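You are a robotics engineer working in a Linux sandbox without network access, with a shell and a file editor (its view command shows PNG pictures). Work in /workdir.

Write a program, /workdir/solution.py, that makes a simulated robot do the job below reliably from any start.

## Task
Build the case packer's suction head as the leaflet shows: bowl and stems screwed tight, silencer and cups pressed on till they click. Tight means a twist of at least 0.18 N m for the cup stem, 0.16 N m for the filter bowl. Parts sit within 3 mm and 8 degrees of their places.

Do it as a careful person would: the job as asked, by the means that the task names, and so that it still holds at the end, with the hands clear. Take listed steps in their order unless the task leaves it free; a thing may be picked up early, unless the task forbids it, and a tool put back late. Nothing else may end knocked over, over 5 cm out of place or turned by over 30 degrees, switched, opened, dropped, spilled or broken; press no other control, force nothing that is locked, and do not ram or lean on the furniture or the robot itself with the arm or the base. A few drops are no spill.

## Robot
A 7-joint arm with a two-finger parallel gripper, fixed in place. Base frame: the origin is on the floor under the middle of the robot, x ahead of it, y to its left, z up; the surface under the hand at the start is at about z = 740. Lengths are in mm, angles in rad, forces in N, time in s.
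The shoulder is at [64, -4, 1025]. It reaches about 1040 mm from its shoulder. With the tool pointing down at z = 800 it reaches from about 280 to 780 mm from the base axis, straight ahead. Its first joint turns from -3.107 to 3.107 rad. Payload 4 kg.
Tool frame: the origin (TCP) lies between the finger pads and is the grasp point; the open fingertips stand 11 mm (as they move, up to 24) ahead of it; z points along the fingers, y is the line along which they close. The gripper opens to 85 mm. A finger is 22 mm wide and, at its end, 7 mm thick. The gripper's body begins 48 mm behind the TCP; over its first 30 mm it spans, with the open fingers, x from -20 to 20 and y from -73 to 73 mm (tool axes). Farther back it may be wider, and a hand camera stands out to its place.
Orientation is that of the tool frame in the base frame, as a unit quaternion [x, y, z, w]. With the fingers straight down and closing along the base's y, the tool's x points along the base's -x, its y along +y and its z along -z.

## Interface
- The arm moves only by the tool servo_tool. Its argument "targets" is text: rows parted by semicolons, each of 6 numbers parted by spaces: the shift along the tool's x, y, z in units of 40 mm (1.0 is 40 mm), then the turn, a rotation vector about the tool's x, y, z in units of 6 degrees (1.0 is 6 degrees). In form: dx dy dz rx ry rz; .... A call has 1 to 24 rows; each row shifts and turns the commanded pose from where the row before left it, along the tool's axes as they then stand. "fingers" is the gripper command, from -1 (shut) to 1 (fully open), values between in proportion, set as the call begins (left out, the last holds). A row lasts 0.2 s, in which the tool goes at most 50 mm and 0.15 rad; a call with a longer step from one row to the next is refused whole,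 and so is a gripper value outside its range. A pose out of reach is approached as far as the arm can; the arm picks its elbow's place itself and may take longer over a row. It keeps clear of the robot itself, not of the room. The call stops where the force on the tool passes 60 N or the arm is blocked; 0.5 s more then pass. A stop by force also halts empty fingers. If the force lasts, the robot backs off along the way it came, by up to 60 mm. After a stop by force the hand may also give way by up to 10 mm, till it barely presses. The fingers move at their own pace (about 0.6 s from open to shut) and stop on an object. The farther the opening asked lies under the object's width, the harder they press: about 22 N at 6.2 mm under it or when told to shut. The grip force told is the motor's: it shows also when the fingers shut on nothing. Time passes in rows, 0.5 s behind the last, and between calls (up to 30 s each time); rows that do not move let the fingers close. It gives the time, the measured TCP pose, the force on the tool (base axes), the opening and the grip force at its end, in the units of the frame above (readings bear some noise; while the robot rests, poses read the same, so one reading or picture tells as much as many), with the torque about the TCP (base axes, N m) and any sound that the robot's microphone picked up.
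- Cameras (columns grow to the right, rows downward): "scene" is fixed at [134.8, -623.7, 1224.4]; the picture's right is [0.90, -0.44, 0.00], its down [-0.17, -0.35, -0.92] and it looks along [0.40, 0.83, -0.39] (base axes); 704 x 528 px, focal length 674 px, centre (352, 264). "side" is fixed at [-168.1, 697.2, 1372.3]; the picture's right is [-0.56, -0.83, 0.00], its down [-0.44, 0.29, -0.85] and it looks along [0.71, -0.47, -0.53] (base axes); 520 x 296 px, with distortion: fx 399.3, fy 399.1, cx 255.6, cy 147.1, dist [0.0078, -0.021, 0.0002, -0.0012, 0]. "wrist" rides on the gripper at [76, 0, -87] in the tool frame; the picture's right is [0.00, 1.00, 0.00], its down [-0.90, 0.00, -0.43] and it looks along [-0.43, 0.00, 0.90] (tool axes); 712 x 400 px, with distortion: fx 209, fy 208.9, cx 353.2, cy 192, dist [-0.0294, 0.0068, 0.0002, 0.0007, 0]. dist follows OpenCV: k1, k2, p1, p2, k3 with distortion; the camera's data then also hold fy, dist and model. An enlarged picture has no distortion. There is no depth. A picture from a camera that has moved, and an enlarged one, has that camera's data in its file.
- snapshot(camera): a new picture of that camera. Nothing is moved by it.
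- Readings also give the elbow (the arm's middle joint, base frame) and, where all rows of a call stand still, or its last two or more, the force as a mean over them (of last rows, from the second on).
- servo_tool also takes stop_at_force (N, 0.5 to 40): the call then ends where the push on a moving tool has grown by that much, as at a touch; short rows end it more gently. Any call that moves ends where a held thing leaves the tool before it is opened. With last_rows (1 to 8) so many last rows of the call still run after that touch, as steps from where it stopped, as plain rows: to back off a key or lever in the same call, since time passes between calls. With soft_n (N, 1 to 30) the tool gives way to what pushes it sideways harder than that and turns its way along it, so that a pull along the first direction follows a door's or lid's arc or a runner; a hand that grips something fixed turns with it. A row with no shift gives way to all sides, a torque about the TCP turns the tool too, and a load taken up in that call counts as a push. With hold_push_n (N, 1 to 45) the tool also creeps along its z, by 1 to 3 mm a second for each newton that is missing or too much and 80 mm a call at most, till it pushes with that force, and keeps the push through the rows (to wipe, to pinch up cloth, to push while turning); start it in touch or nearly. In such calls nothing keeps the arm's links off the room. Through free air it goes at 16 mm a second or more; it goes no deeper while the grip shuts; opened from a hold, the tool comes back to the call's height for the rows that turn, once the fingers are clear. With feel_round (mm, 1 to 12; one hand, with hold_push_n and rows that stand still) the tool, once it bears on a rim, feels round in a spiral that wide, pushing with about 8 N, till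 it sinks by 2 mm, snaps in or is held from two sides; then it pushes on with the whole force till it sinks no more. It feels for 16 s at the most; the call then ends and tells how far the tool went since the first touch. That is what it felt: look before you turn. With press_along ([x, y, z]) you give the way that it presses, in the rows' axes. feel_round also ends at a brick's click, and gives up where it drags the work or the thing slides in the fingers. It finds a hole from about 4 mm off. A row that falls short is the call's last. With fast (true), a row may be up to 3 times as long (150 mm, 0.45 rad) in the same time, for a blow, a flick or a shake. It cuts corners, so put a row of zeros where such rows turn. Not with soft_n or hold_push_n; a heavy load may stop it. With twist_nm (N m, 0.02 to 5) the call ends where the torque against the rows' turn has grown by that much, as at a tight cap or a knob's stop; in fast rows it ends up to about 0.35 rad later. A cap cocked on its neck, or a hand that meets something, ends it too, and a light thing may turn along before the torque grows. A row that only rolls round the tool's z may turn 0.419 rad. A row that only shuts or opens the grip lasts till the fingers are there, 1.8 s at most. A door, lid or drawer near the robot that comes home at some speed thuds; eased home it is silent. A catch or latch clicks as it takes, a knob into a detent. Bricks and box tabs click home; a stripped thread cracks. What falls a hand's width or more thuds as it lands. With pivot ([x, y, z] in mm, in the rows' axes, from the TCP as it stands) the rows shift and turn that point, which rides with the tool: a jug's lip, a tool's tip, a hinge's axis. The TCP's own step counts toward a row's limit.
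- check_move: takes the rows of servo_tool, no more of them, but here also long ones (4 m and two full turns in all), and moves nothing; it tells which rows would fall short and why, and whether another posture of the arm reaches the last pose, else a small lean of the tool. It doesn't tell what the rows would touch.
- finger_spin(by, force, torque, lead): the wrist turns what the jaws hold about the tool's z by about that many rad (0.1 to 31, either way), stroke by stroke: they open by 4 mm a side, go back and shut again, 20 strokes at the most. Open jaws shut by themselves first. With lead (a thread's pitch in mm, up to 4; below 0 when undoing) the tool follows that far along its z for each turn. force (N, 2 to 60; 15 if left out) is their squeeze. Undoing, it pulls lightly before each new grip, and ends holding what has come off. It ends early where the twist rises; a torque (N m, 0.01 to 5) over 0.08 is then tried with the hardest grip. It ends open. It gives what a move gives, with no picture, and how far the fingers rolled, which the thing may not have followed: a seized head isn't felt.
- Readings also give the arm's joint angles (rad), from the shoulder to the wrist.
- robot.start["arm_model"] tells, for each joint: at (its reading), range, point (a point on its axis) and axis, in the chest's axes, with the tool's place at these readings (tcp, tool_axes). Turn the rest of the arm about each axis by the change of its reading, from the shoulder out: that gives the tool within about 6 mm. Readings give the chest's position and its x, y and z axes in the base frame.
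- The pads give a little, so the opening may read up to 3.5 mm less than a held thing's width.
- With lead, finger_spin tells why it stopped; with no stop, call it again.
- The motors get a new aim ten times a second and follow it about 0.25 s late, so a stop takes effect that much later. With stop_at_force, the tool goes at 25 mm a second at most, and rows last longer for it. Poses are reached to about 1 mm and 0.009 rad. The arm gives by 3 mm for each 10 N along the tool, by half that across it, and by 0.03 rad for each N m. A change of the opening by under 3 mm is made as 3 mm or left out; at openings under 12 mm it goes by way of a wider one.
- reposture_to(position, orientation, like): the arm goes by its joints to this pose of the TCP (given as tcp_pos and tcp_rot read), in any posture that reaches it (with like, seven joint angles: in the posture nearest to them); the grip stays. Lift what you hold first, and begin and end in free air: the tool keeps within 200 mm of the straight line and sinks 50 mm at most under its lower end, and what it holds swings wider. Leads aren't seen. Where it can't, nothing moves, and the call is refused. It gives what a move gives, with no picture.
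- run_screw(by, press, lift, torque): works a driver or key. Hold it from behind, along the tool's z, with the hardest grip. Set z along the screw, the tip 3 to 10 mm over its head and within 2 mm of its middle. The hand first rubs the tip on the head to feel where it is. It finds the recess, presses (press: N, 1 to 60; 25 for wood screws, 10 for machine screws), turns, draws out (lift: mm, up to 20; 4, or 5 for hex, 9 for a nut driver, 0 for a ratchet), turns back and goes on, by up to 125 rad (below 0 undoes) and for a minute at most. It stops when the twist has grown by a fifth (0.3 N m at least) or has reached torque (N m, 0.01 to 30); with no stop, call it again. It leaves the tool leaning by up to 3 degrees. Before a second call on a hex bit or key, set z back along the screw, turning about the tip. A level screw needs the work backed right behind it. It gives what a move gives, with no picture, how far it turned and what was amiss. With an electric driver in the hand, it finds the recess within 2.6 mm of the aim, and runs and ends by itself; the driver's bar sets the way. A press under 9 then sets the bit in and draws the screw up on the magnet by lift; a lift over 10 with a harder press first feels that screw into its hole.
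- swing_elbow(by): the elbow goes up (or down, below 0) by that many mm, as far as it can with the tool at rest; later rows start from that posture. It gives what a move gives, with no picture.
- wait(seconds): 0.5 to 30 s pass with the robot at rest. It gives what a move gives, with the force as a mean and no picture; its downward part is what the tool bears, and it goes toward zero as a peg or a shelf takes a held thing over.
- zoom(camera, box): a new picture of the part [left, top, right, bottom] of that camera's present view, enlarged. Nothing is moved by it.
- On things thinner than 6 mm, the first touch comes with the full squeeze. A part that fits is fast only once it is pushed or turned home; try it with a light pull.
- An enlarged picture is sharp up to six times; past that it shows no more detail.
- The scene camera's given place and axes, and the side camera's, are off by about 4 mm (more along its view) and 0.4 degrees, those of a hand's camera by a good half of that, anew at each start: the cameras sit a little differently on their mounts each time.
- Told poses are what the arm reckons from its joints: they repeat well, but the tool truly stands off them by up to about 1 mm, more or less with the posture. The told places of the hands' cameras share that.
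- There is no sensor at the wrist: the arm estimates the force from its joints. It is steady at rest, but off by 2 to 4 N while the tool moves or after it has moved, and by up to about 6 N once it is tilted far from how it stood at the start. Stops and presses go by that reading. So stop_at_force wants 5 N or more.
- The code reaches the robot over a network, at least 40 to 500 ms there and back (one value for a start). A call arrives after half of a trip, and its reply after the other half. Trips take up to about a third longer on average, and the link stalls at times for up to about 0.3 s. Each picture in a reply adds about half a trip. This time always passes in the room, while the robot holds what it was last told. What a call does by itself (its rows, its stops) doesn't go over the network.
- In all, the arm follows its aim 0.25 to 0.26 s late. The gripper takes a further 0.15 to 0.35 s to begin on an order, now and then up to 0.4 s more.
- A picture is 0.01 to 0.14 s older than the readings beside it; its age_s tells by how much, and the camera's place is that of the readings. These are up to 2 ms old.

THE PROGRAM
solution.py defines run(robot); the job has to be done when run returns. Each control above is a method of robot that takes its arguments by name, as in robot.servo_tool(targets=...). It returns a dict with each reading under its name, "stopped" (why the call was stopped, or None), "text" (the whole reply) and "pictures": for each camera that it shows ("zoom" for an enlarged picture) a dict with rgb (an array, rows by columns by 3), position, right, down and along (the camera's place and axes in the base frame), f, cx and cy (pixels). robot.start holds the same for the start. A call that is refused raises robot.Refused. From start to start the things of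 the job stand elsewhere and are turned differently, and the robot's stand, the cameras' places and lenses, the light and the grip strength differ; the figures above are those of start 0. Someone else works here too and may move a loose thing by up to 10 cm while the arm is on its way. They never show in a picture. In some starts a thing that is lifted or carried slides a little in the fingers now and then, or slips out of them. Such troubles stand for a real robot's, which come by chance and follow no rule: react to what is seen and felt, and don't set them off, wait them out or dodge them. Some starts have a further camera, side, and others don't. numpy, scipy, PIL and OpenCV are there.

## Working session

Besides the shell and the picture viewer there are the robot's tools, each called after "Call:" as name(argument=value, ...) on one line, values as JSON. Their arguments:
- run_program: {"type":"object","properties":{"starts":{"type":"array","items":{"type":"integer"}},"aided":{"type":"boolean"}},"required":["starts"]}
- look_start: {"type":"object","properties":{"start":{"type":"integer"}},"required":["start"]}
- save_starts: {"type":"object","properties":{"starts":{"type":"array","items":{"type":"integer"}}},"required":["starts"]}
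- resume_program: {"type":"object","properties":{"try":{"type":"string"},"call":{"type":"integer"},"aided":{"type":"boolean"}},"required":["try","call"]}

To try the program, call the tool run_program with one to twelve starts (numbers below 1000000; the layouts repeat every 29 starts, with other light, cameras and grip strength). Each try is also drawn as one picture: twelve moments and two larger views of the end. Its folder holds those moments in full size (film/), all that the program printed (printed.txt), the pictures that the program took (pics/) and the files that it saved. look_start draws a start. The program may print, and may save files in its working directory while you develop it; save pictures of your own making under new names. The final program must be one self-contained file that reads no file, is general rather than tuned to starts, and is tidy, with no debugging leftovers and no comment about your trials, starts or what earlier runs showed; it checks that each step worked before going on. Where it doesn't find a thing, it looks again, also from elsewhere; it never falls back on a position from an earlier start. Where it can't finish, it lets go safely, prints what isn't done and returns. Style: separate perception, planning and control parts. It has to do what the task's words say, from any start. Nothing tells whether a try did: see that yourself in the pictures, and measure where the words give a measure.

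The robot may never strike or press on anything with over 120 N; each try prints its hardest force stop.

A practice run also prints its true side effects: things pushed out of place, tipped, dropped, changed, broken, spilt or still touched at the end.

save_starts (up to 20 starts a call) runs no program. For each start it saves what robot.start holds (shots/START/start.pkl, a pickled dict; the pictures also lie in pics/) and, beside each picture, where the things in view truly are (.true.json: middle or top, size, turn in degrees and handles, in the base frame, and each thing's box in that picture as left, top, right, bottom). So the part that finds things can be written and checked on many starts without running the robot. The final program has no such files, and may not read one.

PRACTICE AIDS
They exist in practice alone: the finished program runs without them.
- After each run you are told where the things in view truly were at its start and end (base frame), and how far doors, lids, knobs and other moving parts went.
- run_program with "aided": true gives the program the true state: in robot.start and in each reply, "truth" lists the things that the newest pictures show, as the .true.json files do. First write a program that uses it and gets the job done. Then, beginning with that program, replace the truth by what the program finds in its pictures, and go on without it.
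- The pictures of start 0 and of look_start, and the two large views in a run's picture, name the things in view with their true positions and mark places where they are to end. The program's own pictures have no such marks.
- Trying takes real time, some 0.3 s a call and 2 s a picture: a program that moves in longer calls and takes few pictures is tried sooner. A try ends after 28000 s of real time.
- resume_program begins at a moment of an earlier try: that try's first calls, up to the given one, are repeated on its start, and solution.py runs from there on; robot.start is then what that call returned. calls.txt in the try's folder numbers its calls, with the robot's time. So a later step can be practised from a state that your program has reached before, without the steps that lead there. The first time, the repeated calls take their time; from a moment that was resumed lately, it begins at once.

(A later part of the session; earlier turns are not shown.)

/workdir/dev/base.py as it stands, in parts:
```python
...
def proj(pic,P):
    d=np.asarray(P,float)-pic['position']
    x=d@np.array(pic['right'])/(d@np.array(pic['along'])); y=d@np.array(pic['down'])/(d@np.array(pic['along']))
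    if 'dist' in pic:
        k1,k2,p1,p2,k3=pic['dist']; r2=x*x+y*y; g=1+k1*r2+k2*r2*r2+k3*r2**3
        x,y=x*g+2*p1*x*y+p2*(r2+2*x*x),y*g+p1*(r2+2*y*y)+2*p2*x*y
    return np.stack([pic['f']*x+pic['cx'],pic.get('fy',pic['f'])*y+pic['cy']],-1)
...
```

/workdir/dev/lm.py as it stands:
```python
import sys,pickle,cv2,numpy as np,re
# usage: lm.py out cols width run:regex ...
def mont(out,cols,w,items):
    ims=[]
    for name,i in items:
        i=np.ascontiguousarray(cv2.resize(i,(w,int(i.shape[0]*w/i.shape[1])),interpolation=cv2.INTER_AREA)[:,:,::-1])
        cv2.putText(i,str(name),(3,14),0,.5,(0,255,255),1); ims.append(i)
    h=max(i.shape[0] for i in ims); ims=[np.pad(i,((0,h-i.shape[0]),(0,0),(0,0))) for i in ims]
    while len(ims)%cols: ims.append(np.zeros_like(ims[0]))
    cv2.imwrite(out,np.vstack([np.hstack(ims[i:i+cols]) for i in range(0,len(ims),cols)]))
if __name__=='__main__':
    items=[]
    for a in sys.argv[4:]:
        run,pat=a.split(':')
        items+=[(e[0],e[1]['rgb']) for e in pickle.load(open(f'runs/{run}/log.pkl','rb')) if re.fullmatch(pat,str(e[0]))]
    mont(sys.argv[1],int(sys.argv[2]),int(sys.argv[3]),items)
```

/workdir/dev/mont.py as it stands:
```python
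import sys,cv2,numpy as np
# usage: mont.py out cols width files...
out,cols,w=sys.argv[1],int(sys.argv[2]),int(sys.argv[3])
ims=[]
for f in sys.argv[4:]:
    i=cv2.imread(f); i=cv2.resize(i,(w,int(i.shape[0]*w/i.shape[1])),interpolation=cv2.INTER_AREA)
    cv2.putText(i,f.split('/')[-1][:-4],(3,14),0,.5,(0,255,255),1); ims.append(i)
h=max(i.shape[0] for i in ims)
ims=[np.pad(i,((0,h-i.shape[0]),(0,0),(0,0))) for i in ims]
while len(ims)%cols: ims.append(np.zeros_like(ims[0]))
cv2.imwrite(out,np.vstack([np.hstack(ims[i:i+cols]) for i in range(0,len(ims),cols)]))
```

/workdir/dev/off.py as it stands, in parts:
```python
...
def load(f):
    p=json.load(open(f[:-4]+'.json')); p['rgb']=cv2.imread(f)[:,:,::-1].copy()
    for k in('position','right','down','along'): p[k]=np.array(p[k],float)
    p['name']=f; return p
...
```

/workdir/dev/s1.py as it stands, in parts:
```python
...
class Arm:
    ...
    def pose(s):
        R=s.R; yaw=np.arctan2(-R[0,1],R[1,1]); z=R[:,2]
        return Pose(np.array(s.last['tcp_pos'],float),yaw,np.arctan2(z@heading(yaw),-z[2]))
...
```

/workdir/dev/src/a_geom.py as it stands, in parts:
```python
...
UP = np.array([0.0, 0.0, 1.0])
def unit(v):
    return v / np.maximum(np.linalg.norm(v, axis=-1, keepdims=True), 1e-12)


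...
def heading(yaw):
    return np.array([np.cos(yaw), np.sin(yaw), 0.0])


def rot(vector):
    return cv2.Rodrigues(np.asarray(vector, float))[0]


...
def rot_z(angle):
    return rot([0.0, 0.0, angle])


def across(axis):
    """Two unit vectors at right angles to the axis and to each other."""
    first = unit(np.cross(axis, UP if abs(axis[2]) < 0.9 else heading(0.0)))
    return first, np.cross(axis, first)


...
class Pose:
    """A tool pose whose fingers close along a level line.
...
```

View /tmp/a.png

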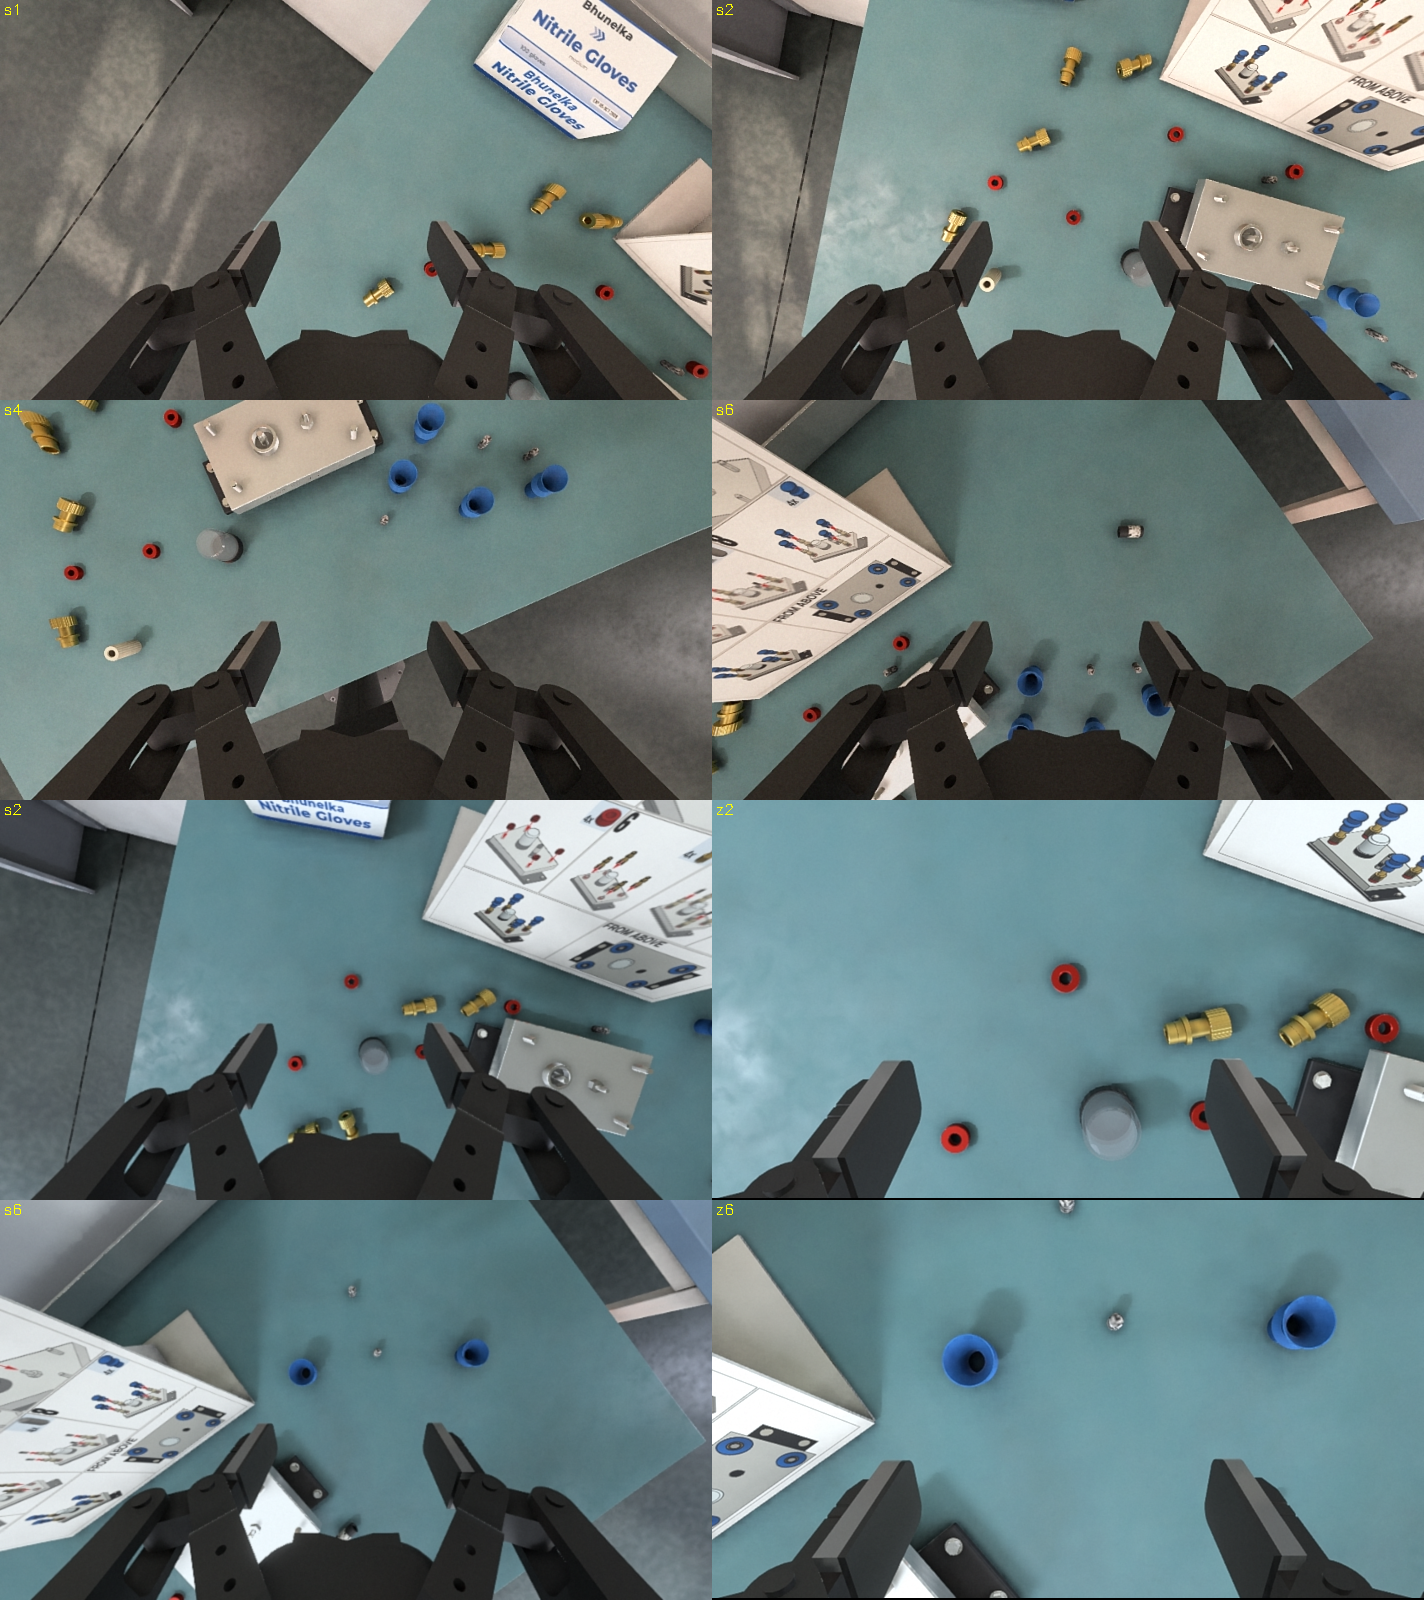

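```bash
cd /workdir; python3 -c "
import pickle
for r in('005','006','007'):
    L=pickle.load(open(f'runs/{r}_start0/log.pkl','rb')); print(r,[(i,e[0]) for i,e in enumerate(L)])
"; cat dev/m2.py | head -70; python3 dev/mont.py /tmp/a.png 2 712 runs/003_start0/pics/0{11,16,22,28,34}_*.png runs/008_start0/pics/171_zoom.png
```

```text
005 [(0, 'hand'), (1, 'hand'), (2, 'element_hover'), (3, 'element_held'), (4, 'element_over'), (5, 'element_done'), (6, 'bowl_hover'), (7, 'bowl_hover'), (8, 'bowl_held'), (9, 'bowl_over'), (10, 'bowl_on'), (11, 'bowl_spun'), (12, 'bowl_spun'), (13, 'ring_hover'), (14, 'ring_held'), (15, 'ring_over'), (16, 'ring_done'), (17, 'stem_hover'), (18, 'stem_held'), (19, 'stem_turned'), (20, 'stand'), (21, 'stem_stood')]
006 [(0, 'ring_hover'), (1, 'ring_held'), (2, 'stem_hover'), (3, 'stem_held'), (4, 'stem_stood'), (5, 'stem_hover'), (6, 'stem_held'), (7, 'stem_over'), (8, 'stem_on'), (9, 'stem_done'), (10, 'strainer_hover'), (11, 'strainer_held'), (12, 'strainer_over'), (13, 'strainer_done'), (14, 'cup_hover'), (15, 'cup_held'), (16, 'cup_over'), (17, 'cup_on'), (18, 'cup_done'), (19, 'silencer_hover'), (20, 'silencer_held'), (21, 'silencer_stood'), (22, 'silencer_hover'), (23, 'silencer_held'), (24, 'sil_over'), (25, 'sil_on'), (26, 'sil_done')]
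007 [(0, 'stem_done'), (1, 'strainer_held'), (2, 'strainer_done'), (3, 'cup_held'), (4, 'cup_over'), (5, 'cup_on'), (6, 'cup_done')]
from off import *
import sys
pics=[load(f) for f in sorted(glob.glob('../runs/004_start0/pics/*zoom.png'))[:14]]
for p in pics: p['img']=cv2.GaussianBlur(np.sqrt(p['rgb'].astype('f4')),(0,0),.8)
M=dict(L=111,W=65,sx=87,sy=42,sh=18,sr=4.2,cx=27,ch=8,co=18,ci=14.3,nx=-37,nh=20,nr=2.6,ph=20,pr=3.8,x=593,y=201.5,z=785,yaw=np.pi/2*100,ex=0,ey=0,ez=0,rx=0,ry=0,rz=0)
K=list(M); x=np.array([M[k] for k in K],float)
th=np.linspace(0,2*np.pi,24,endpoint=False); circ=np.c_[np.cos(th),np.sin(th),0*th]; tang=np.c_[-np.sin(th),np.cos(th),0*th]
def model(m):
    P=[];T=[];G=[]
    u=np.linspace(-.93,.93,30)
    for s in(-1,1):
        P+=[np.c_[u*m['L'],0*u+s*m['W'],0*u],np.c_[0*u+s*m['L'],u*m['W'],0*u]]; T+=[np.tile([1,0,0],(30,1)),np.tile([0,1,0],(30,1))]; G+=[0]*60
    for c,r,g in [((a*m['sx'],b*m['sy'],m['sh']),m['sr'],1) for a in(-1,1) for b in(-1,1)]+[((m['cx'],0,m['ch']),m['co'],2),((m['cx'],0,m['ch']),m['ci'],2),((m['nx'],0,m['nh']),m['nr'],3),((m['cx'],0,m['ph']),m['pr'],3)]:
        P.append(c+r*circ); T.append(tang); G+=[g]*24
    R=Rz(m['yaw']/100)
    return np.vstack(P)@R.T+[m['x'],m['y'],m['z']],np.vstack(T)@R.T,np.array(G)
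def cam(p,m,d):
    C=np.stack([p['right'],p['down'],p['along']],1); C2=C@rv(np.array([m['rx'],m['ry'],m['rz']])/1000)
    return dict(p,position=p['position']+C@[m['ex'],m['ey'],m['ez']]+d,right=C2[:,0],down=C2[:,1],along=C2[:,2])
x=np.r_[x,np.zeros(3*len(pics))]
for it,reach in enumerate((12,8,5,3,3,2,2)):
    m=dict(zip(K,x)); P,T,G=model(m); O=[]
    for j,p in enumerate(pics):
        c=cam(p,m,x[len(K)+3*j:][:3]); uv=proj(c,P); t=proj(c,P+.1*T)-uv; t/=np.linalg.norm(t,axis=1)[:,None]; n=np.c_[-t[:,1],t[:,0]]
        off,st=edges(p['img'],uv,n,reach*(2 if j>8 else 1)); ok=(uv>8).all(1)&(uv<[704,390]).all(1)&(st>.15)
        if it<2: ok&=(G==0)|(it==1)
        if j>8: ok&=(G>0)&(it>2)
        O.append((ok,(uv+off[:,None]*n)[ok],n[ok]))
    def res(x):
        m=dict(zip(K,x)); P,_,_=model(m)
        return np.concatenate([((proj(cam(p,m,x[len(K)+3*j:][:3]),P[o[0]])-o[1])*o[2]).sum(1) for j,(p,o) in enumerate(zip(pics,O))]+[x[len(K):]/.4,(x[:len(K)]-x0[:len(K)])*.05])
    x0=x.copy(); r=least_squares(res,x,loss='soft_l1',f_scale=.4); x=r.x
    print(reach,np.median(abs(r.fun)))
m=dict(zip(K,x)); print({k:round(float(v),2) for k,v in m.items()}); print(x[len(K):].reshape(-1,3).T)
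P,T,G=model(m); ims=[]
for j in (0,8,10,13):
    im=pics[j]['rgb'][:,:,::-1].copy()
    for u in proj(cam(pics[j],m,x[len(K)+3*j:][:3]),P): 
        if abs(u).max()<2000: cv2.circle(im,tuple((u*16).astype(int).tolist()),12,(0,0,255),-1,cv2.LINE_AA,4)
    ims.append(im[:396])
cv2.imwrite('/tmp/a.png',np.vstack([np.hstack(ims[:2]),np.hstack(ims[2:])]))
```

View /tmp/a.png

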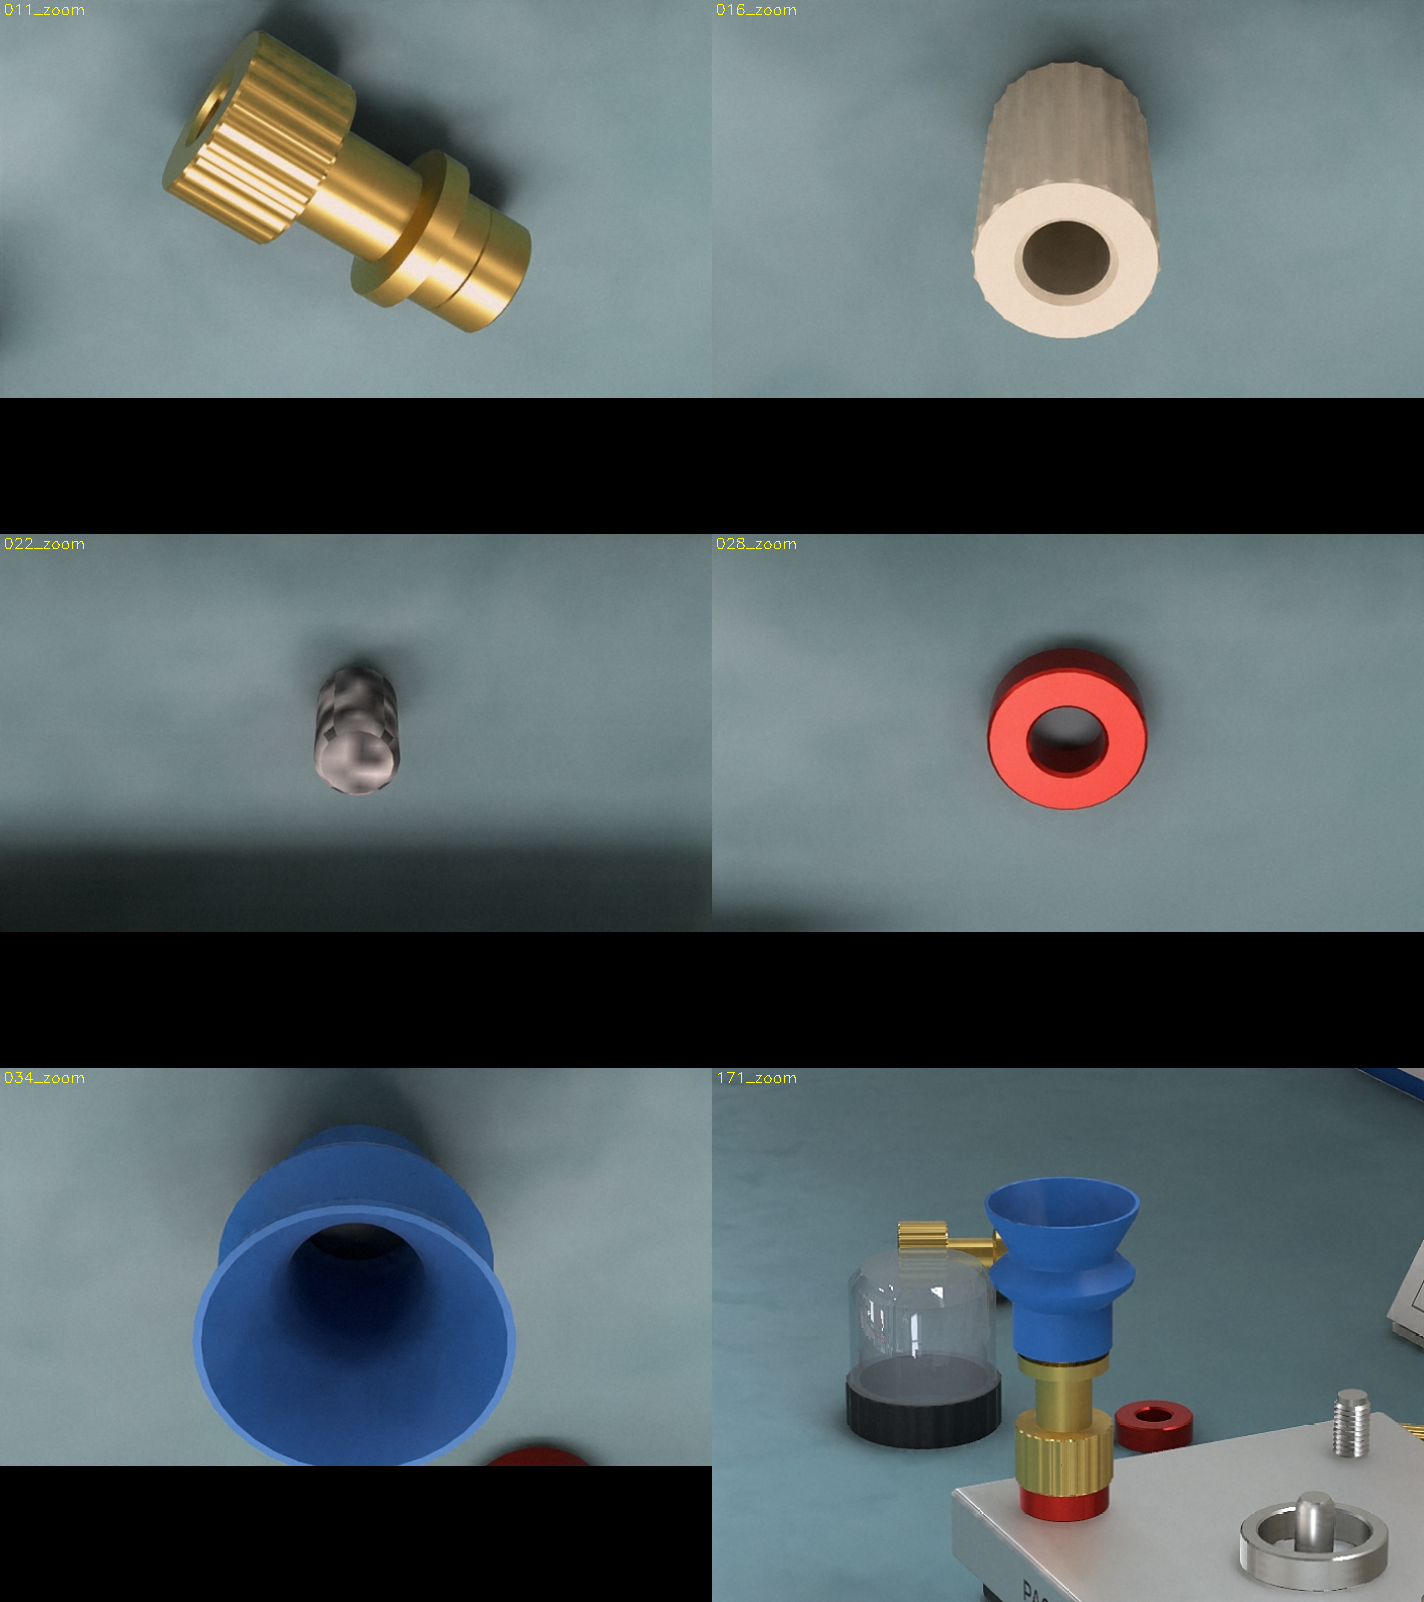

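```bash
cd /workdir; cat > dev/t1.py <<'EOF'
import sys,pickle; sys.path.insert(0,'dev')
exec(open('dev/src/a_geom.py').read())
from base import proj
from lm import mont
def tip(w): return 11+np.sqrt(57.15**2-(max(w,12)/2-5.7)**2)-43.7
def boxes(w):
    t=tip(w); h=w/2
    side=[(-11,11,h,h+7.5,t-20,t),(-12,12,h,h+13,t-38,t-20),(-14,14,h,h+31,t-58,t-37),(-20,20,max(h-22,0),h+13,t-70,t-39),(-14,14,h+5,max(62,h+31),-95,t-52)]
    B=side+[(a,b,-d,-c,e,f) for a,b,c,d,e,f in side]
    return B+[(-38,38,-43,43,-150,-64),(62,100,-22,22,-118,-78),(30,70,-10,10,-135,-95),(-66,-38,-22,22,-125,-82),(-46,46,-46,46,-320,-140),(40,85,-48,48,-185,-145)]
L=pickle.load(open('runs/005_start0/log.pkl','rb')); items=[]
for i in(0,1):
    n,pic,p,R,w,q=L[i]; im=pic['rgb'].copy()
    for b in boxes(w):
        c=np.array([[x,y,z] for x in b[:2] for y in b[2:4] for z in b[4:]],float)
        uv=proj(pic,p+c@R.T)
        for a in range(8):
            for k in(1,2,4):
                if not a&k: cv2.line(im,tuple(uv[a].astype(int).tolist()),tuple(uv[a|k].astype(int).tolist()),(255,255,0),1)
    items+=[(n,pic['rgb']),(n,im)]; print(w,p,np.round(R,2),pic['position'])
mont('/tmp/a.png',2,704,items)
EOF
python3 dev/t1.py
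```

```text
85.2 [450.3 100.9 900. ] [[ 0.4   0.92  0.  ]
 [ 0.92 -0.4  -0.01]
 [-0.01  0.01 -1.  ]] [ 134.8 -623.7 1224.4]
85.2 [450.   99.4 900.1] [[ 0.92 -0.39  0.  ]
 [-0.39 -0.92  0.  ]
 [ 0.   -0.   -1.  ]] [ 134.8 -623.7 1224.4]
```

View /tmp/a.png

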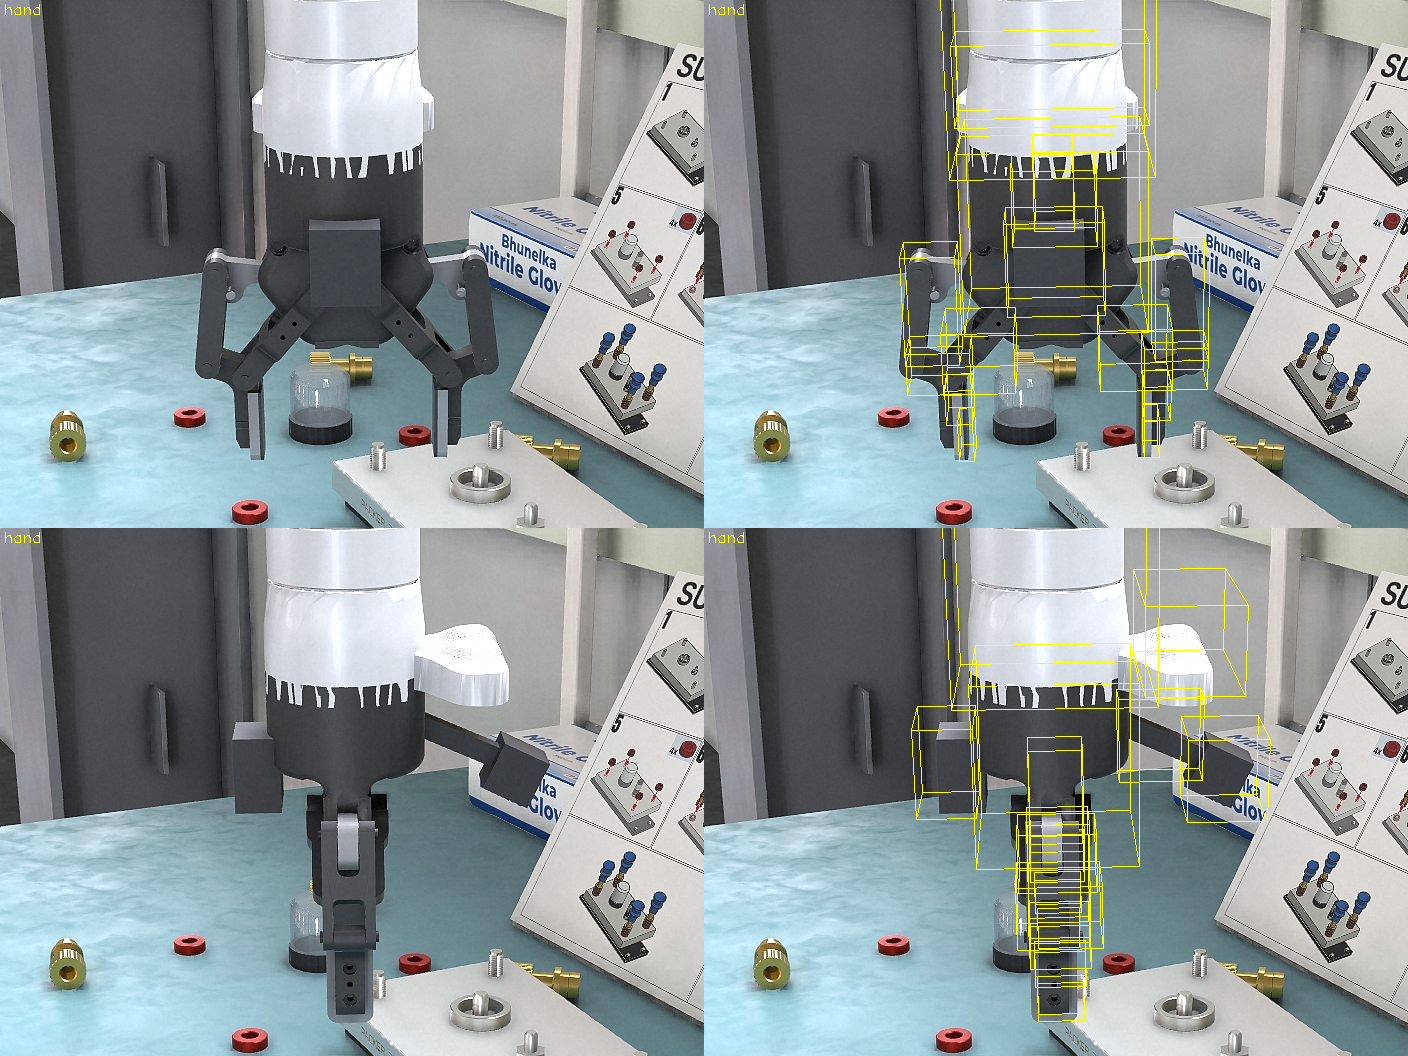

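```bash
cd /workdir; cat > dev/src/b_model.py <<'EOF'
# ======================================================================================
# What is known beforehand: the kit, the plate, the hand and the arm
# ======================================================================================

TABLE_Z = 740.0
PLATE_Z = 788.0
PLATE_HALF = np.array([111.6, 65.5])
PLATE_THICK = 14.0
FOOT_HALF = np.array([130.0, 42.0])
STUDS = ((88.0, 43.0), (88.0, -43.0), (-88.0, 43.0), (-88.0, -43.0))
POST = (28.0, 0.0)
NIPPLE = (-36.0, 0.0)
LEAFLET_HALF_WIDTH = 200.0
LEAFLET_HEIGHT = 265.0
LEAFLET_LEAN = 0.48


@dataclass(frozen=True)
class Kind:
    """A solid of revolution, standing as it is to be mounted."""
    name: str
    profile: tuple              # (height, radius) from foot to top
    colours: tuple              # (up to height, colour)
    rims: tuple = ()            # (height, radius) of bore mouths in the end faces
    count: int = 1
    reversible: bool = False    # both ends alike
    rolls_on: tuple = None      # heights of the two circles it lies on, if they differ

    @property
    def length(self):
        return self.profile[-1][0]

    @property
    def radius(self):
        return max(r for _, r in self.profile)

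    def radius_at(self, height):
        heights, radii = np.array(self.profile).T
        return np.interp(height, heights + 1e-6 * np.arange(len(heights)), radii, -9.0, -9.0)


ELEMENT = Kind("filter element", ((0, 11.8), (36, 11.8)), ((36, "pale"),),
               ((0, 5.6), (36, 5.6)), reversible=True)
BOWL = Kind("filter bowl", ((0, 24), (12, 24), (12, 22.6), (40, 22.6), (47, 18), (50, 10)),
            ((12, "dark"), (50, "clear")))
SILENCER = Kind("silencer", ((0, 9), (40, 9)), ((16, "dark"), (35, "pale"), (40, "dark")))
RING = Kind("spacer ring", ((0, 11.4), (0.6, 12), (7.4, 12), (8, 11.4)), ((8, "red"),),
            ((0, 6), (8, 6)), count=4, reversible=True)
STEM = Kind("cup stem", ((0, 12.8), (18, 12.8), (18, 7.5), (32, 7.5), (32, 12), (36, 12), (36, 9),
                         (50, 9)), ((50, "brass"),), ((50, 6.6),), count=4, rolls_on=(18, 36))
STRAINER = Kind("dust strainer", ((0, 5), (1.2, 6), (17.8, 6), (19, 5)), ((19, "grey"),),
                count=4, reversible=True)
CUP = Kind("suction cup", ((0, 13), (13, 13), (20, 19), (26, 13.5), (39, 20)), ((39, "blue"),),
           count=4, rolls_on=(20, 39))
KIT = (ELEMENT, BOWL, SILENCER, RING, STEM, STRAINER, CUP)

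STUD = Kind("stud", ((0, 5), (17, 5), (18, 4)), ((18, "grey"),))
COLLAR = Kind("collar", ((0, 18.2), (8, 18.2)), ((8, "grey"),), ((8, 14.7),))
PIN = Kind("post", ((0, 5), (19, 5), (20, 4)), ((20, "grey"),))
HEX_NIPPLE = Kind("nipple", ((0, 8), (5, 8), (5, 4), (19, 4), (20, 3)), ((20, "grey"),))


@dataclass(eq=False)
class Part:
    """A solid of revolution in the room; its axis points from foot to top."""
    kind: Kind
    middle: np.ndarray
    axis: np.ndarray

    @staticmethod
    def standing(kind, foot):
        return Part(kind, np.asarray(foot, float) + UP * kind.length / 2, UP)

    @staticmethod
    def lying(kind, xy, yaw, level):
        """The part on its side, its top toward heading(yaw)."""
        low, high = kind.rolls_on or (1e-3, kind.length - 1e-3)
        r_low, r_high = (kind.radius_at(np.array([h - 0.01, h + 0.01])).max() if kind.rolls_on
                         else kind.radius for h in (low, high))
        rise = np.arctan2(r_high - r_low, high - low)
        z = level + r_low * np.cos(rise) + (kind.length / 2 - low) * np.sin(rise)
        return Part(kind, np.array([xy[0], xy[1], z]), np.cos(rise) * heading(yaw) + np.sin(rise) * UP)

    @property
    def foot(self):
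        return self.at(0.0)

    @property
    def yaw(self):
        return np.arctan2(self.axis[1], self.axis[0])

    @property
    def lies(self):
        return abs(self.axis[2]) < 0.7

    @property
    def upright(self):
        return self.axis[2] > 0.7

    @property
    def bottom(self):
        heights, radii = np.array(self.kind.profile).T
        return np.min(self.foot[2] + heights * self.axis[2] - radii * np.linalg.norm(self.axis[:2]))

    def at(self, height):
        return self.middle + (height - self.kind.length / 2) * self.axis

    def shifted(self, by):
        return Part(self.kind, self.middle + by, self.axis)

    def turned(self, vector):
        return Part(self.kind, self.middle, rot(vector) @ self.axis)

    def into(self, pose):
        """The part in the frame of the tool at that pose."""
        return Part(self.kind, pose.R.T @ (self.middle - pose.p), pose.R.T @ self.axis)

    def out_of(self, pose):
        """The part, given in the tool's frame, in the room."""
        return Part(self.kind, pose.p + pose.R @ self.middle, pose.R @ self.axis)

    def local(self, points):
        """Height along the axis and distance from it."""
        offset = points - self.foot
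        height = offset @ self.axis
        return height, np.sqrt(np.maximum((offset ** 2).sum(-1) - height ** 2, 0.0))

    def contains(self, points, skin=0.0):
        height, radius = self.local(points)
        return radius < np.minimum(self.kind.radius_at(height - skin), self.kind.radius_at(height + skin)) - skin

    def distance(self, points):
        """Signed distance to the cylinder that encloses the part."""
        height, radius = self.local(points)
        half = self.kind.length / 2
        return box_distance(np.stack([np.abs(height - half) - half, radius - self.kind.radius], -1))

    def circles(self, nodes, samples):
        """Points and tangents of the circles (height, radius), as [circle, sample, xyz]."""
        first, second = across(self.axis)
        turn = np.linspace(0, 2 * np.pi, samples, endpoint=False)[:, None]
        radial, tangent = np.cos(turn) * first + np.sin(turn) * second, np.cos(turn) * second - np.sin(turn) * first
        heights, radii = np.array(nodes, float).T[:, :, None, None]
        points = self.foot + heights * self.axis + radii * radial
        return points, np.broadcast_to(tangent, points.shape)


def box_distance(excess):
    """Signed distance to a box, from how far each coordinate lies beyond the half size."""
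    return np.linalg.norm(np.maximum(excess, 0.0), axis=-1) + np.minimum(excess.max(-1), 0.0)


@dataclass(eq=False)
class Box:
    middle: np.ndarray
    R: np.ndarray
    half: np.ndarray

    @staticmethod
    def level(xy, yaw, half, low, high):
        return Box(np.array([xy[0], xy[1], (low + high) / 2]), rot_z(yaw), np.array([*half, (high - low) / 2]))

    def distance(self, points):
        return box_distance(np.abs((points - self.middle) @ self.R) - self.half)

    def corners(self, margin=0.0):
        signs = np.array([(x, y, z) for x in (-1, 1) for y in (-1, 1) for z in (-1, 1)])
        return self.middle + (signs * (self.half + margin)) @ self.R.T

    def out_of(self, pose):
        return Box(pose.p + pose.R @ self.middle, pose.R @ self.R, self.half)

    def surface(self, spacing):
        grids = [np.linspace(-h, h, int(np.ceil(2 * h / spacing)) + 1) for h in self.half]
        points = np.stack(np.meshgrid(*grids), -1).reshape(-1, 3)
        return self.middle + points[(np.abs(points) > self.half - 1e-6).any(1)] @ self.R.T


@dataclass
class Plate:
    """The manifold plate; heading(yaw) points to the end that has the collar."""
    xy: np.ndarray
    yaw: float

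    def point(self, xy, height=0.0):
        return np.array([*self.xy, PLATE_Z + height]) + rot_z(self.yaw) @ np.array([*xy, 0.0])

    def covers(self, point, margin=0.0):
        return (np.abs(rot_z(-self.yaw)[:2, :2] @ (point[:2] - self.xy)) < PLATE_HALF + margin).all()

    @property
    def slab(self):
        return Box.level(self.xy, self.yaw, PLATE_HALF + 0.5, PLATE_Z - PLATE_THICK, PLATE_Z)

    @property
    def boxes(self):
        return [self.slab, Box.level(self.xy, self.yaw, FOOT_HALF, TABLE_Z, TABLE_Z + 9),
                Box.level(self.xy, self.yaw, (85.0, FOOT_HALF[1]), TABLE_Z, PLATE_Z)]

    @property
    def fittings(self):
        return [Part.standing(kind, self.point(xy)) for kind, xy in
                [(STUD, stud) for stud in STUDS] + [(COLLAR, POST), (PIN, POST), (HEX_NIPPLE, NIPPLE)]]


CAMERA_IN_TOOL = np.array([76.0, 0.0, -87.0])
PAD_HALF = 11.0
WIDE_OPEN = 85.0


def fingertip(opening):
    """How far the fingertips stand ahead of the TCP."""
    return np.sqrt(57.15 ** 2 - (opening / 2 - 5.7) ** 2) - 32.7


def span_box(x, y, z):
    low, high = np.array([x, y, z], float).T
    return Box((low + high) / 2, np.eye(3), np.abs(high - low) / 2)


def finger_boxes(opening):
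    """The fingers, their links and the palm in the tool's frame."""
    tip, half = fingertip(opening), opening / 2
    one_side = [(PAD_HALF, half, half + 7.5, tip - 6, tip),
                (PAD_HALF, half, half + 13.5, tip - 38, tip - 5),
                (14, half + 2, half + 32, tip - 58, tip - 38),
                (19.5, max(half - 10, 0), half + 14, tip - 60, tip - 38),
                (19.5, 0, max(half, 25), -85, min(tip - 52, -43)),
                (14, 20, max(63, half + 31), -95, tip - 56)]
    return [span_box((-x, x), (side * inner, side * outer), (back, front))
            for x, inner, outer, back, front in one_side for side in (-1, 1)]


BODY_BOXES = [span_box((-38, 38), (-40, 40), (-145, -96)),
              span_box((-62, -38), (-18, 18), (-124, -78)),
              span_box((38, 98), (-22, 22), (-130, -78)),
              span_box((38, 84), (-46, 46), (-180, -143)),
              span_box((-44, 44), (-44, 44), (-355, -145))]

SHOULDER = np.array([60.0, 0.0, 1024.6])
UPPER_ARM, FOREARM, WRIST_TO_TCP = 420.8, 314.4, 309.5
WRIST_RANGE = (262.0, 724.0)
WRIST_BEND_LIMIT = 1.93


EOF
cat > dev/src/c_view.py <<'EOF'
# ======================================================================================
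# Perception
# ======================================================================================


class View:
    """A picture of the wrist camera as a pinhole view, with the hand that stands in it."""

    def __init__(self, picture, pose, opening, mount=np.zeros(6)):
        self.K = np.array([[picture["f"], 0, picture["cx"]],
                           [0, picture.get("fy", picture["f"]), picture["cy"]], [0, 0, 1.0]])
        self.rgb = np.asarray(picture["rgb"], np.uint8)
        if picture.get("dist") is not None:
            self.rgb = cv2.undistort(self.rgb, self.K, np.array(picture["dist"], float))
        self.told = (np.array(picture["position"], float),
                     np.stack([picture[axis] for axis in ("right", "down", "along")], 1).astype(float))
        self.pose, self.opening = pose, opening
        self.size = np.array(self.rgb.shape[1::-1])
        self.tone = cv2.GaussianBlur(np.sqrt(self.rgb.astype(np.float32)), (0, 0), 0.8)
        self.remount(mount)

    def remount(self, mount):
        """Corrects the told camera by a shift (mm) and a turn (mrad) in its own axes."""
        origin, axes = self.told
        self.origin, self.axes = origin + axes @ mount[:3], axes @ rot(mount[3:] / 1000)

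    def project(self, points):
        local = (points - self.origin) @ self.axes
        return local[..., :2] / np.maximum(local[..., 2:], 3.0) * self.K[[0, 1], [0, 1]] + self.K[:2, 2]

    def rays(self, pixels):
        flat = (np.asarray(pixels, float) - self.K[:2, 2]) / self.K[[0, 1], [0, 1]]
        return np.concatenate([flat, np.ones_like(flat[..., :1])], -1) @ self.axes.T

    def on_level(self, pixels, z):
        rays = self.rays(pixels)
        return self.origin + rays * (z - self.origin[2]) / np.minimum(rays[..., 2:], -1e-3)

    def scale(self, point):
        """Pixels per mm at that point."""
        return self.K[0, 0] / max((point - self.origin) @ self.axes[:, 2], 3.0)

    def inside(self, pixels, border=2):
        return ((pixels >= border) & (pixels < self.size - 1 - border)).all(-1)

    def fill(self, mask, points, value=1, corner=(0, 0)):
        """Paints the convex hull of the points."""
        pixels = np.clip(self.project(points) - corner, -2e4, 2e4).astype(np.float32)
        cv2.fillConvexPoly(mask, np.round(cv2.convexHull(pixels) * 16).astype(np.int32), value, cv2.LINE_8, 4)

    def hidden(self, things=(), margin=0.5):
        """Mask of what the hand and these boxes or parts cover."""
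        mask = np.zeros(self.size[::-1], np.uint8)
        for box in finger_boxes(self.opening):
            self.fill(mask, box.out_of(self.pose).corners(margin))
        for thing in things:
            if isinstance(thing, Box):
                self.fill(mask, thing.corners(margin))
            else:
                grown = [(h + margin * np.sign(h - 0.1), r + margin) for h, r in thing.kind.profile]
                circles = thing.circles(grown, 24)[0]
                for pair in zip(circles, circles[1:]):
                    self.fill(mask, np.vstack(pair))
        return mask > 0

    def lookup(self, image, pixels, smooth=True):
        pixels = np.asarray(pixels, np.float32)
        flat = pixels.reshape(-1, pixels.shape[-2], 2)
        values = cv2.remap(image, flat, None, cv2.INTER_LINEAR if smooth else cv2.INTER_NEAREST,
                           borderMode=cv2.BORDER_REPLICATE)
        return values.reshape(pixels.shape[:-1] + image.shape[2:])


EOF
cat > dev/ol.py <<'EOF'
# offline loader: exec the program's sections
import sys,pickle,glob,json,re,time; sys.path.insert(0,'/workdir/dev')
for _f in sorted(glob.glob('/workdir/dev/src/*.py')): exec(compile(open(_f).read(),_f,'exec'))
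from lm import mont
np.set_printoptions(precision=2,suppress=True,linewidth=170)
def pose_of(p,R):
    yaw=np.arctan2(-R[0,1],R[1,1]); z=R[:,2]; return Pose(np.array(p,float),yaw,np.arctan2(z@heading(yaw),-z[2]))
def views(run,pat='.*',mount=np.zeros(6)):
    out=[]
    for e in pickle.load(open(glob.glob(f'/workdir/runs/{run}*/log.pkl')[0],'rb')):
        if re.fullmatch(pat,str(e[0])):
            v=View(e[1],pose_of(e[2],e[3]),e[4],mount); v.name=e[0]; out.append(v)
    return out
def edge(im,mask,c=(255,255,0)):
    im=im.copy(); m=mask.astype('u1'); im[cv2.dilate(m,np.ones((3,3)))>m]=c; return im
def dots(im,uv,c=(255,255,0),r=.8):
    for u in np.reshape(uv,(-1,2)):
        if abs(u).max()<3000: cv2.circle(im,tuple((u*16).astype(int).tolist()),int(r*16),c,-1,cv2.LINE_AA,4)
    return im
EOF
cat > dev/t2.py <<'EOF'
exec(open('dev/ol.py').read())
V=views('012_start7','s4')+views('006','ring_held|stem_held|cup_held|strainer_held|strainer_over|stem_over|silencer_held')[:7]
mont('/tmp/a.png',2,712,[(v.name,edge(v.rgb,v.hidden())) for v in V])
EOF
python3 dev/t2.py
```

```text
(no output)
```

View /tmp/a.png

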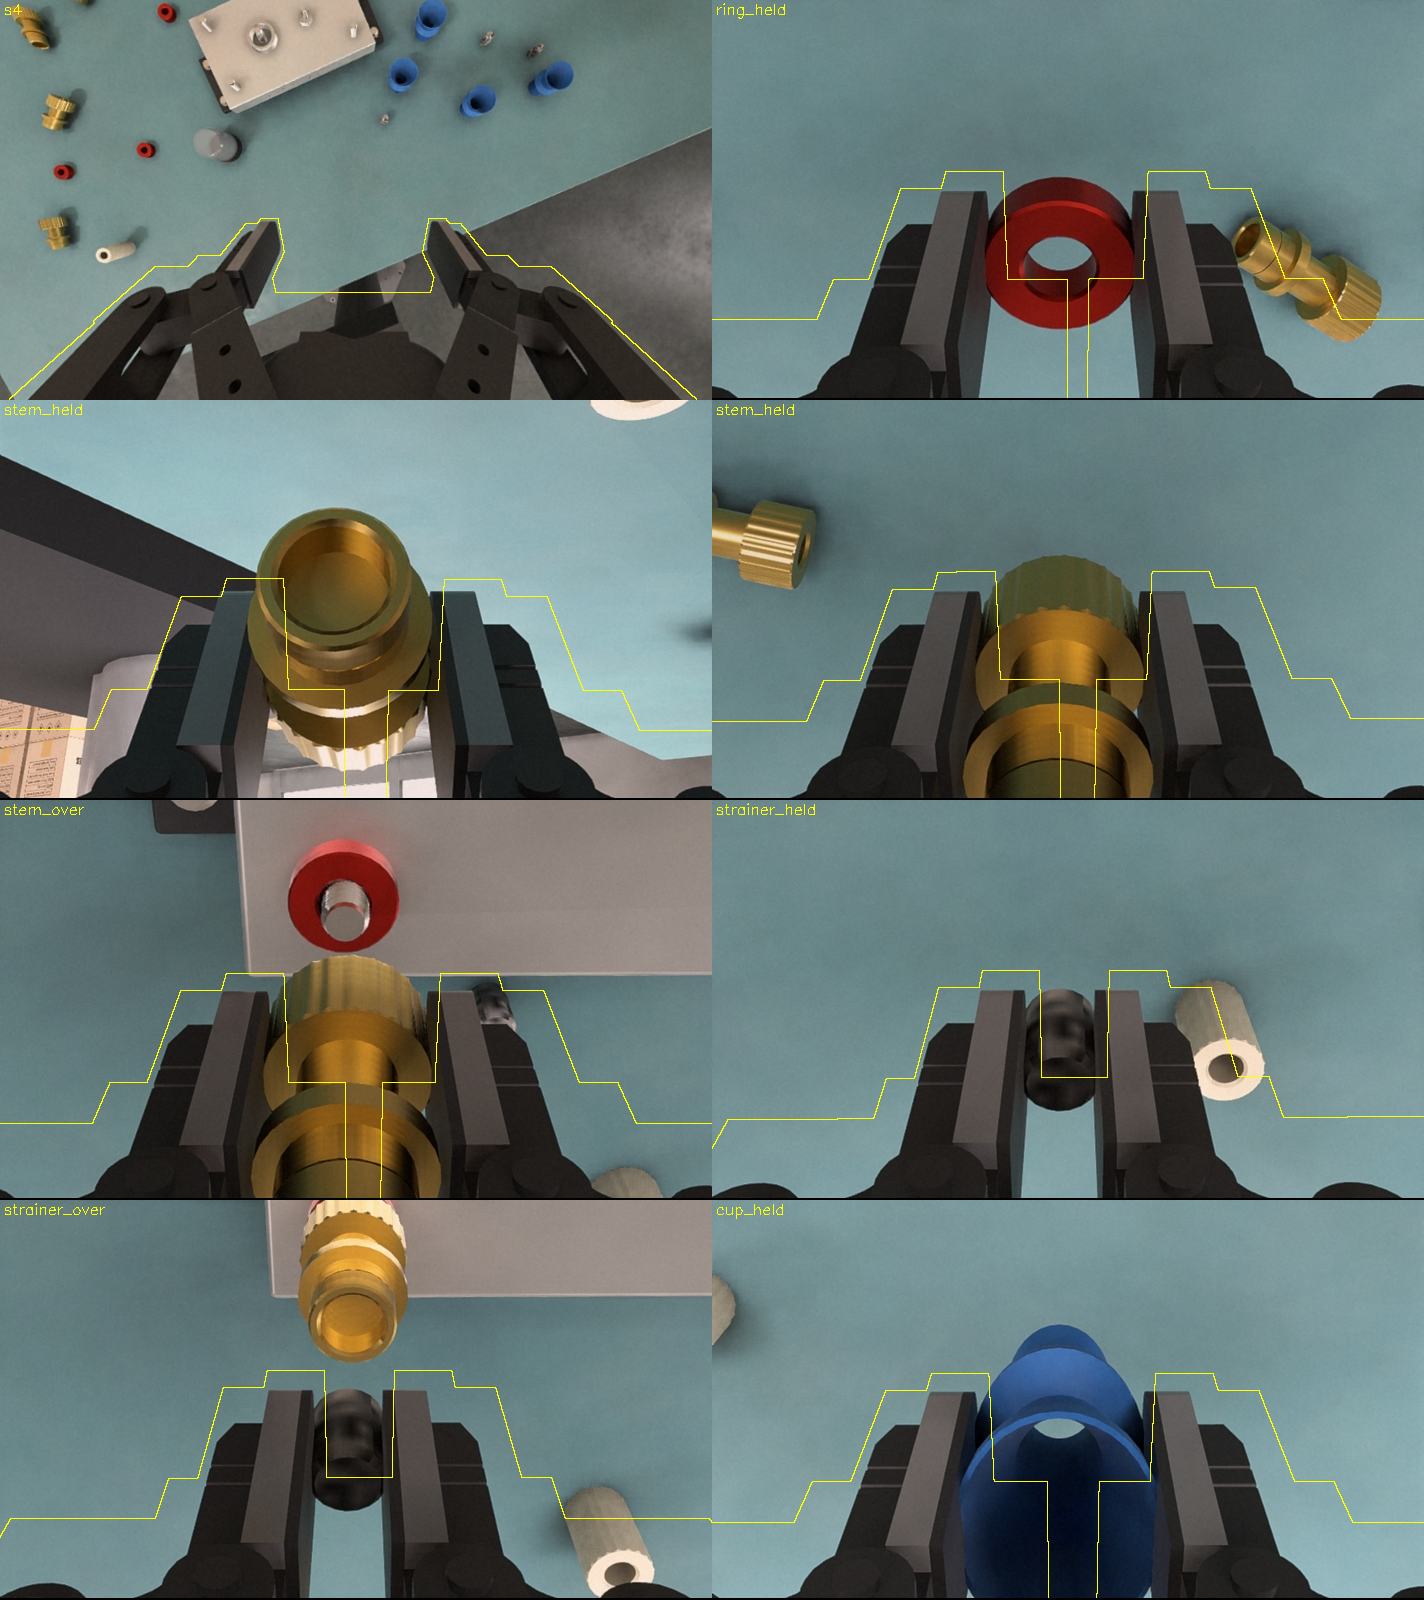

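```bash
cd /workdir; python3 - <<'EOF'
s=open('dev/src/b_model.py').read()
a=s.index('def finger_boxes'); b=s.index('BODY_BOXES')
s=s[:a]+'''def link_box(start, end, half_width, radius):
    """The box round a link between two pins (y, z)."""
    start, end = np.array([0.0, *start]), np.array([0.0, *end])
    along, x = unit(end - start), heading(0.0)
    return Box((start + end) / 2, np.stack([x, np.cross(along, x), along], 1),
               np.array([half_width, radius, np.linalg.norm(end - start) / 2 + radius]))


def finger_boxes(opening):
    """The palm, the fingers and their links in the tool's frame."""
    tip, half = fingertip(opening), opening / 2
    boxes = [span_box((-19, 19), (-22, 22), (-96, -48)), span_box((-20, 20), (-43, 43), (-96, -66))]
    for side in (-1, 1):
        joint, knuckle = (side * (half + 7.5), tip - 44.5), (side * (half + 25.5), tip - 51)
        crank = (side * (55 + 7 * opening / WIDE_OPEN), -64 - 23 * opening / WIDE_OPEN)
        boxes += [span_box((-PAD_HALF, PAD_HALF), (side * half, side * (half + 7.5)), (tip - 38, tip)),
                  span_box((-7.5, 7.5), (side * half, side * (half + 13.5)), (tip - 42, tip - 5)),
                  link_box(joint, knuckle, 13.5, 6.5), link_box(knuckle, crank, 13.5, 6.5),
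                  link_box(joint, (side * 13.2, -77.5), 19.5, 6.5)]
    return boxes


'''+s[b:]
open('dev/src/b_model.py','w').write(s)
EOF
cat > dev/t3.py <<'EOF'
exec(open('dev/ol.py').read())
V=views('012_start7','s2')+views('012_start5','s2')+views('012_start1','s[25]')
items=[]
for v in V:
    rgb=cv2.GaussianBlur(v.rgb.astype('f4'),(0,0),.7)+4
    L=np.log(rgb); hid=v.hidden(margin=2)
    u=L[...,0]-(L[...,1]+L[...,2])/2; w=L[...,2]-L[...,1]; l=L[...,1]
    ok=~hid&(u<-.12)&(abs(w)<.25)
    m=[np.median(x[ok]) for x in(u,w,l)]; print(m,np.percentile(u[ok],[5,25,75,95]))
    f=np.stack([128+(u-m[0])*300,128+(l-m[2])*100,128+(w-m[1])*400],-1).clip(0,255).astype('u1')
    items+=[(v.name,edge(v.rgb,hid)),('',f)]
mont('/tmp/a.png',2,712,items)
EOF
python3 dev/t3.py
```

```text
[np.float32(-0.1738882), np.float32(-0.029131413), np.float32(5.012074)] [-0.2  -0.19 -0.16 -0.14]
[np.float32(-0.34216356), np.float32(0.056365013), np.float32(4.868745)] [-0.38 -0.36 -0.32 -0.13]
[np.float32(-0.22778893), np.float32(0.010143757), np.float32(4.674043)] [-0.27 -0.25 -0.21 -0.18]
[np.float32(-0.22508287), np.float32(0.005882263), np.float32(4.515883)] [-0.27 -0.24 -0.21 -0.18]
```

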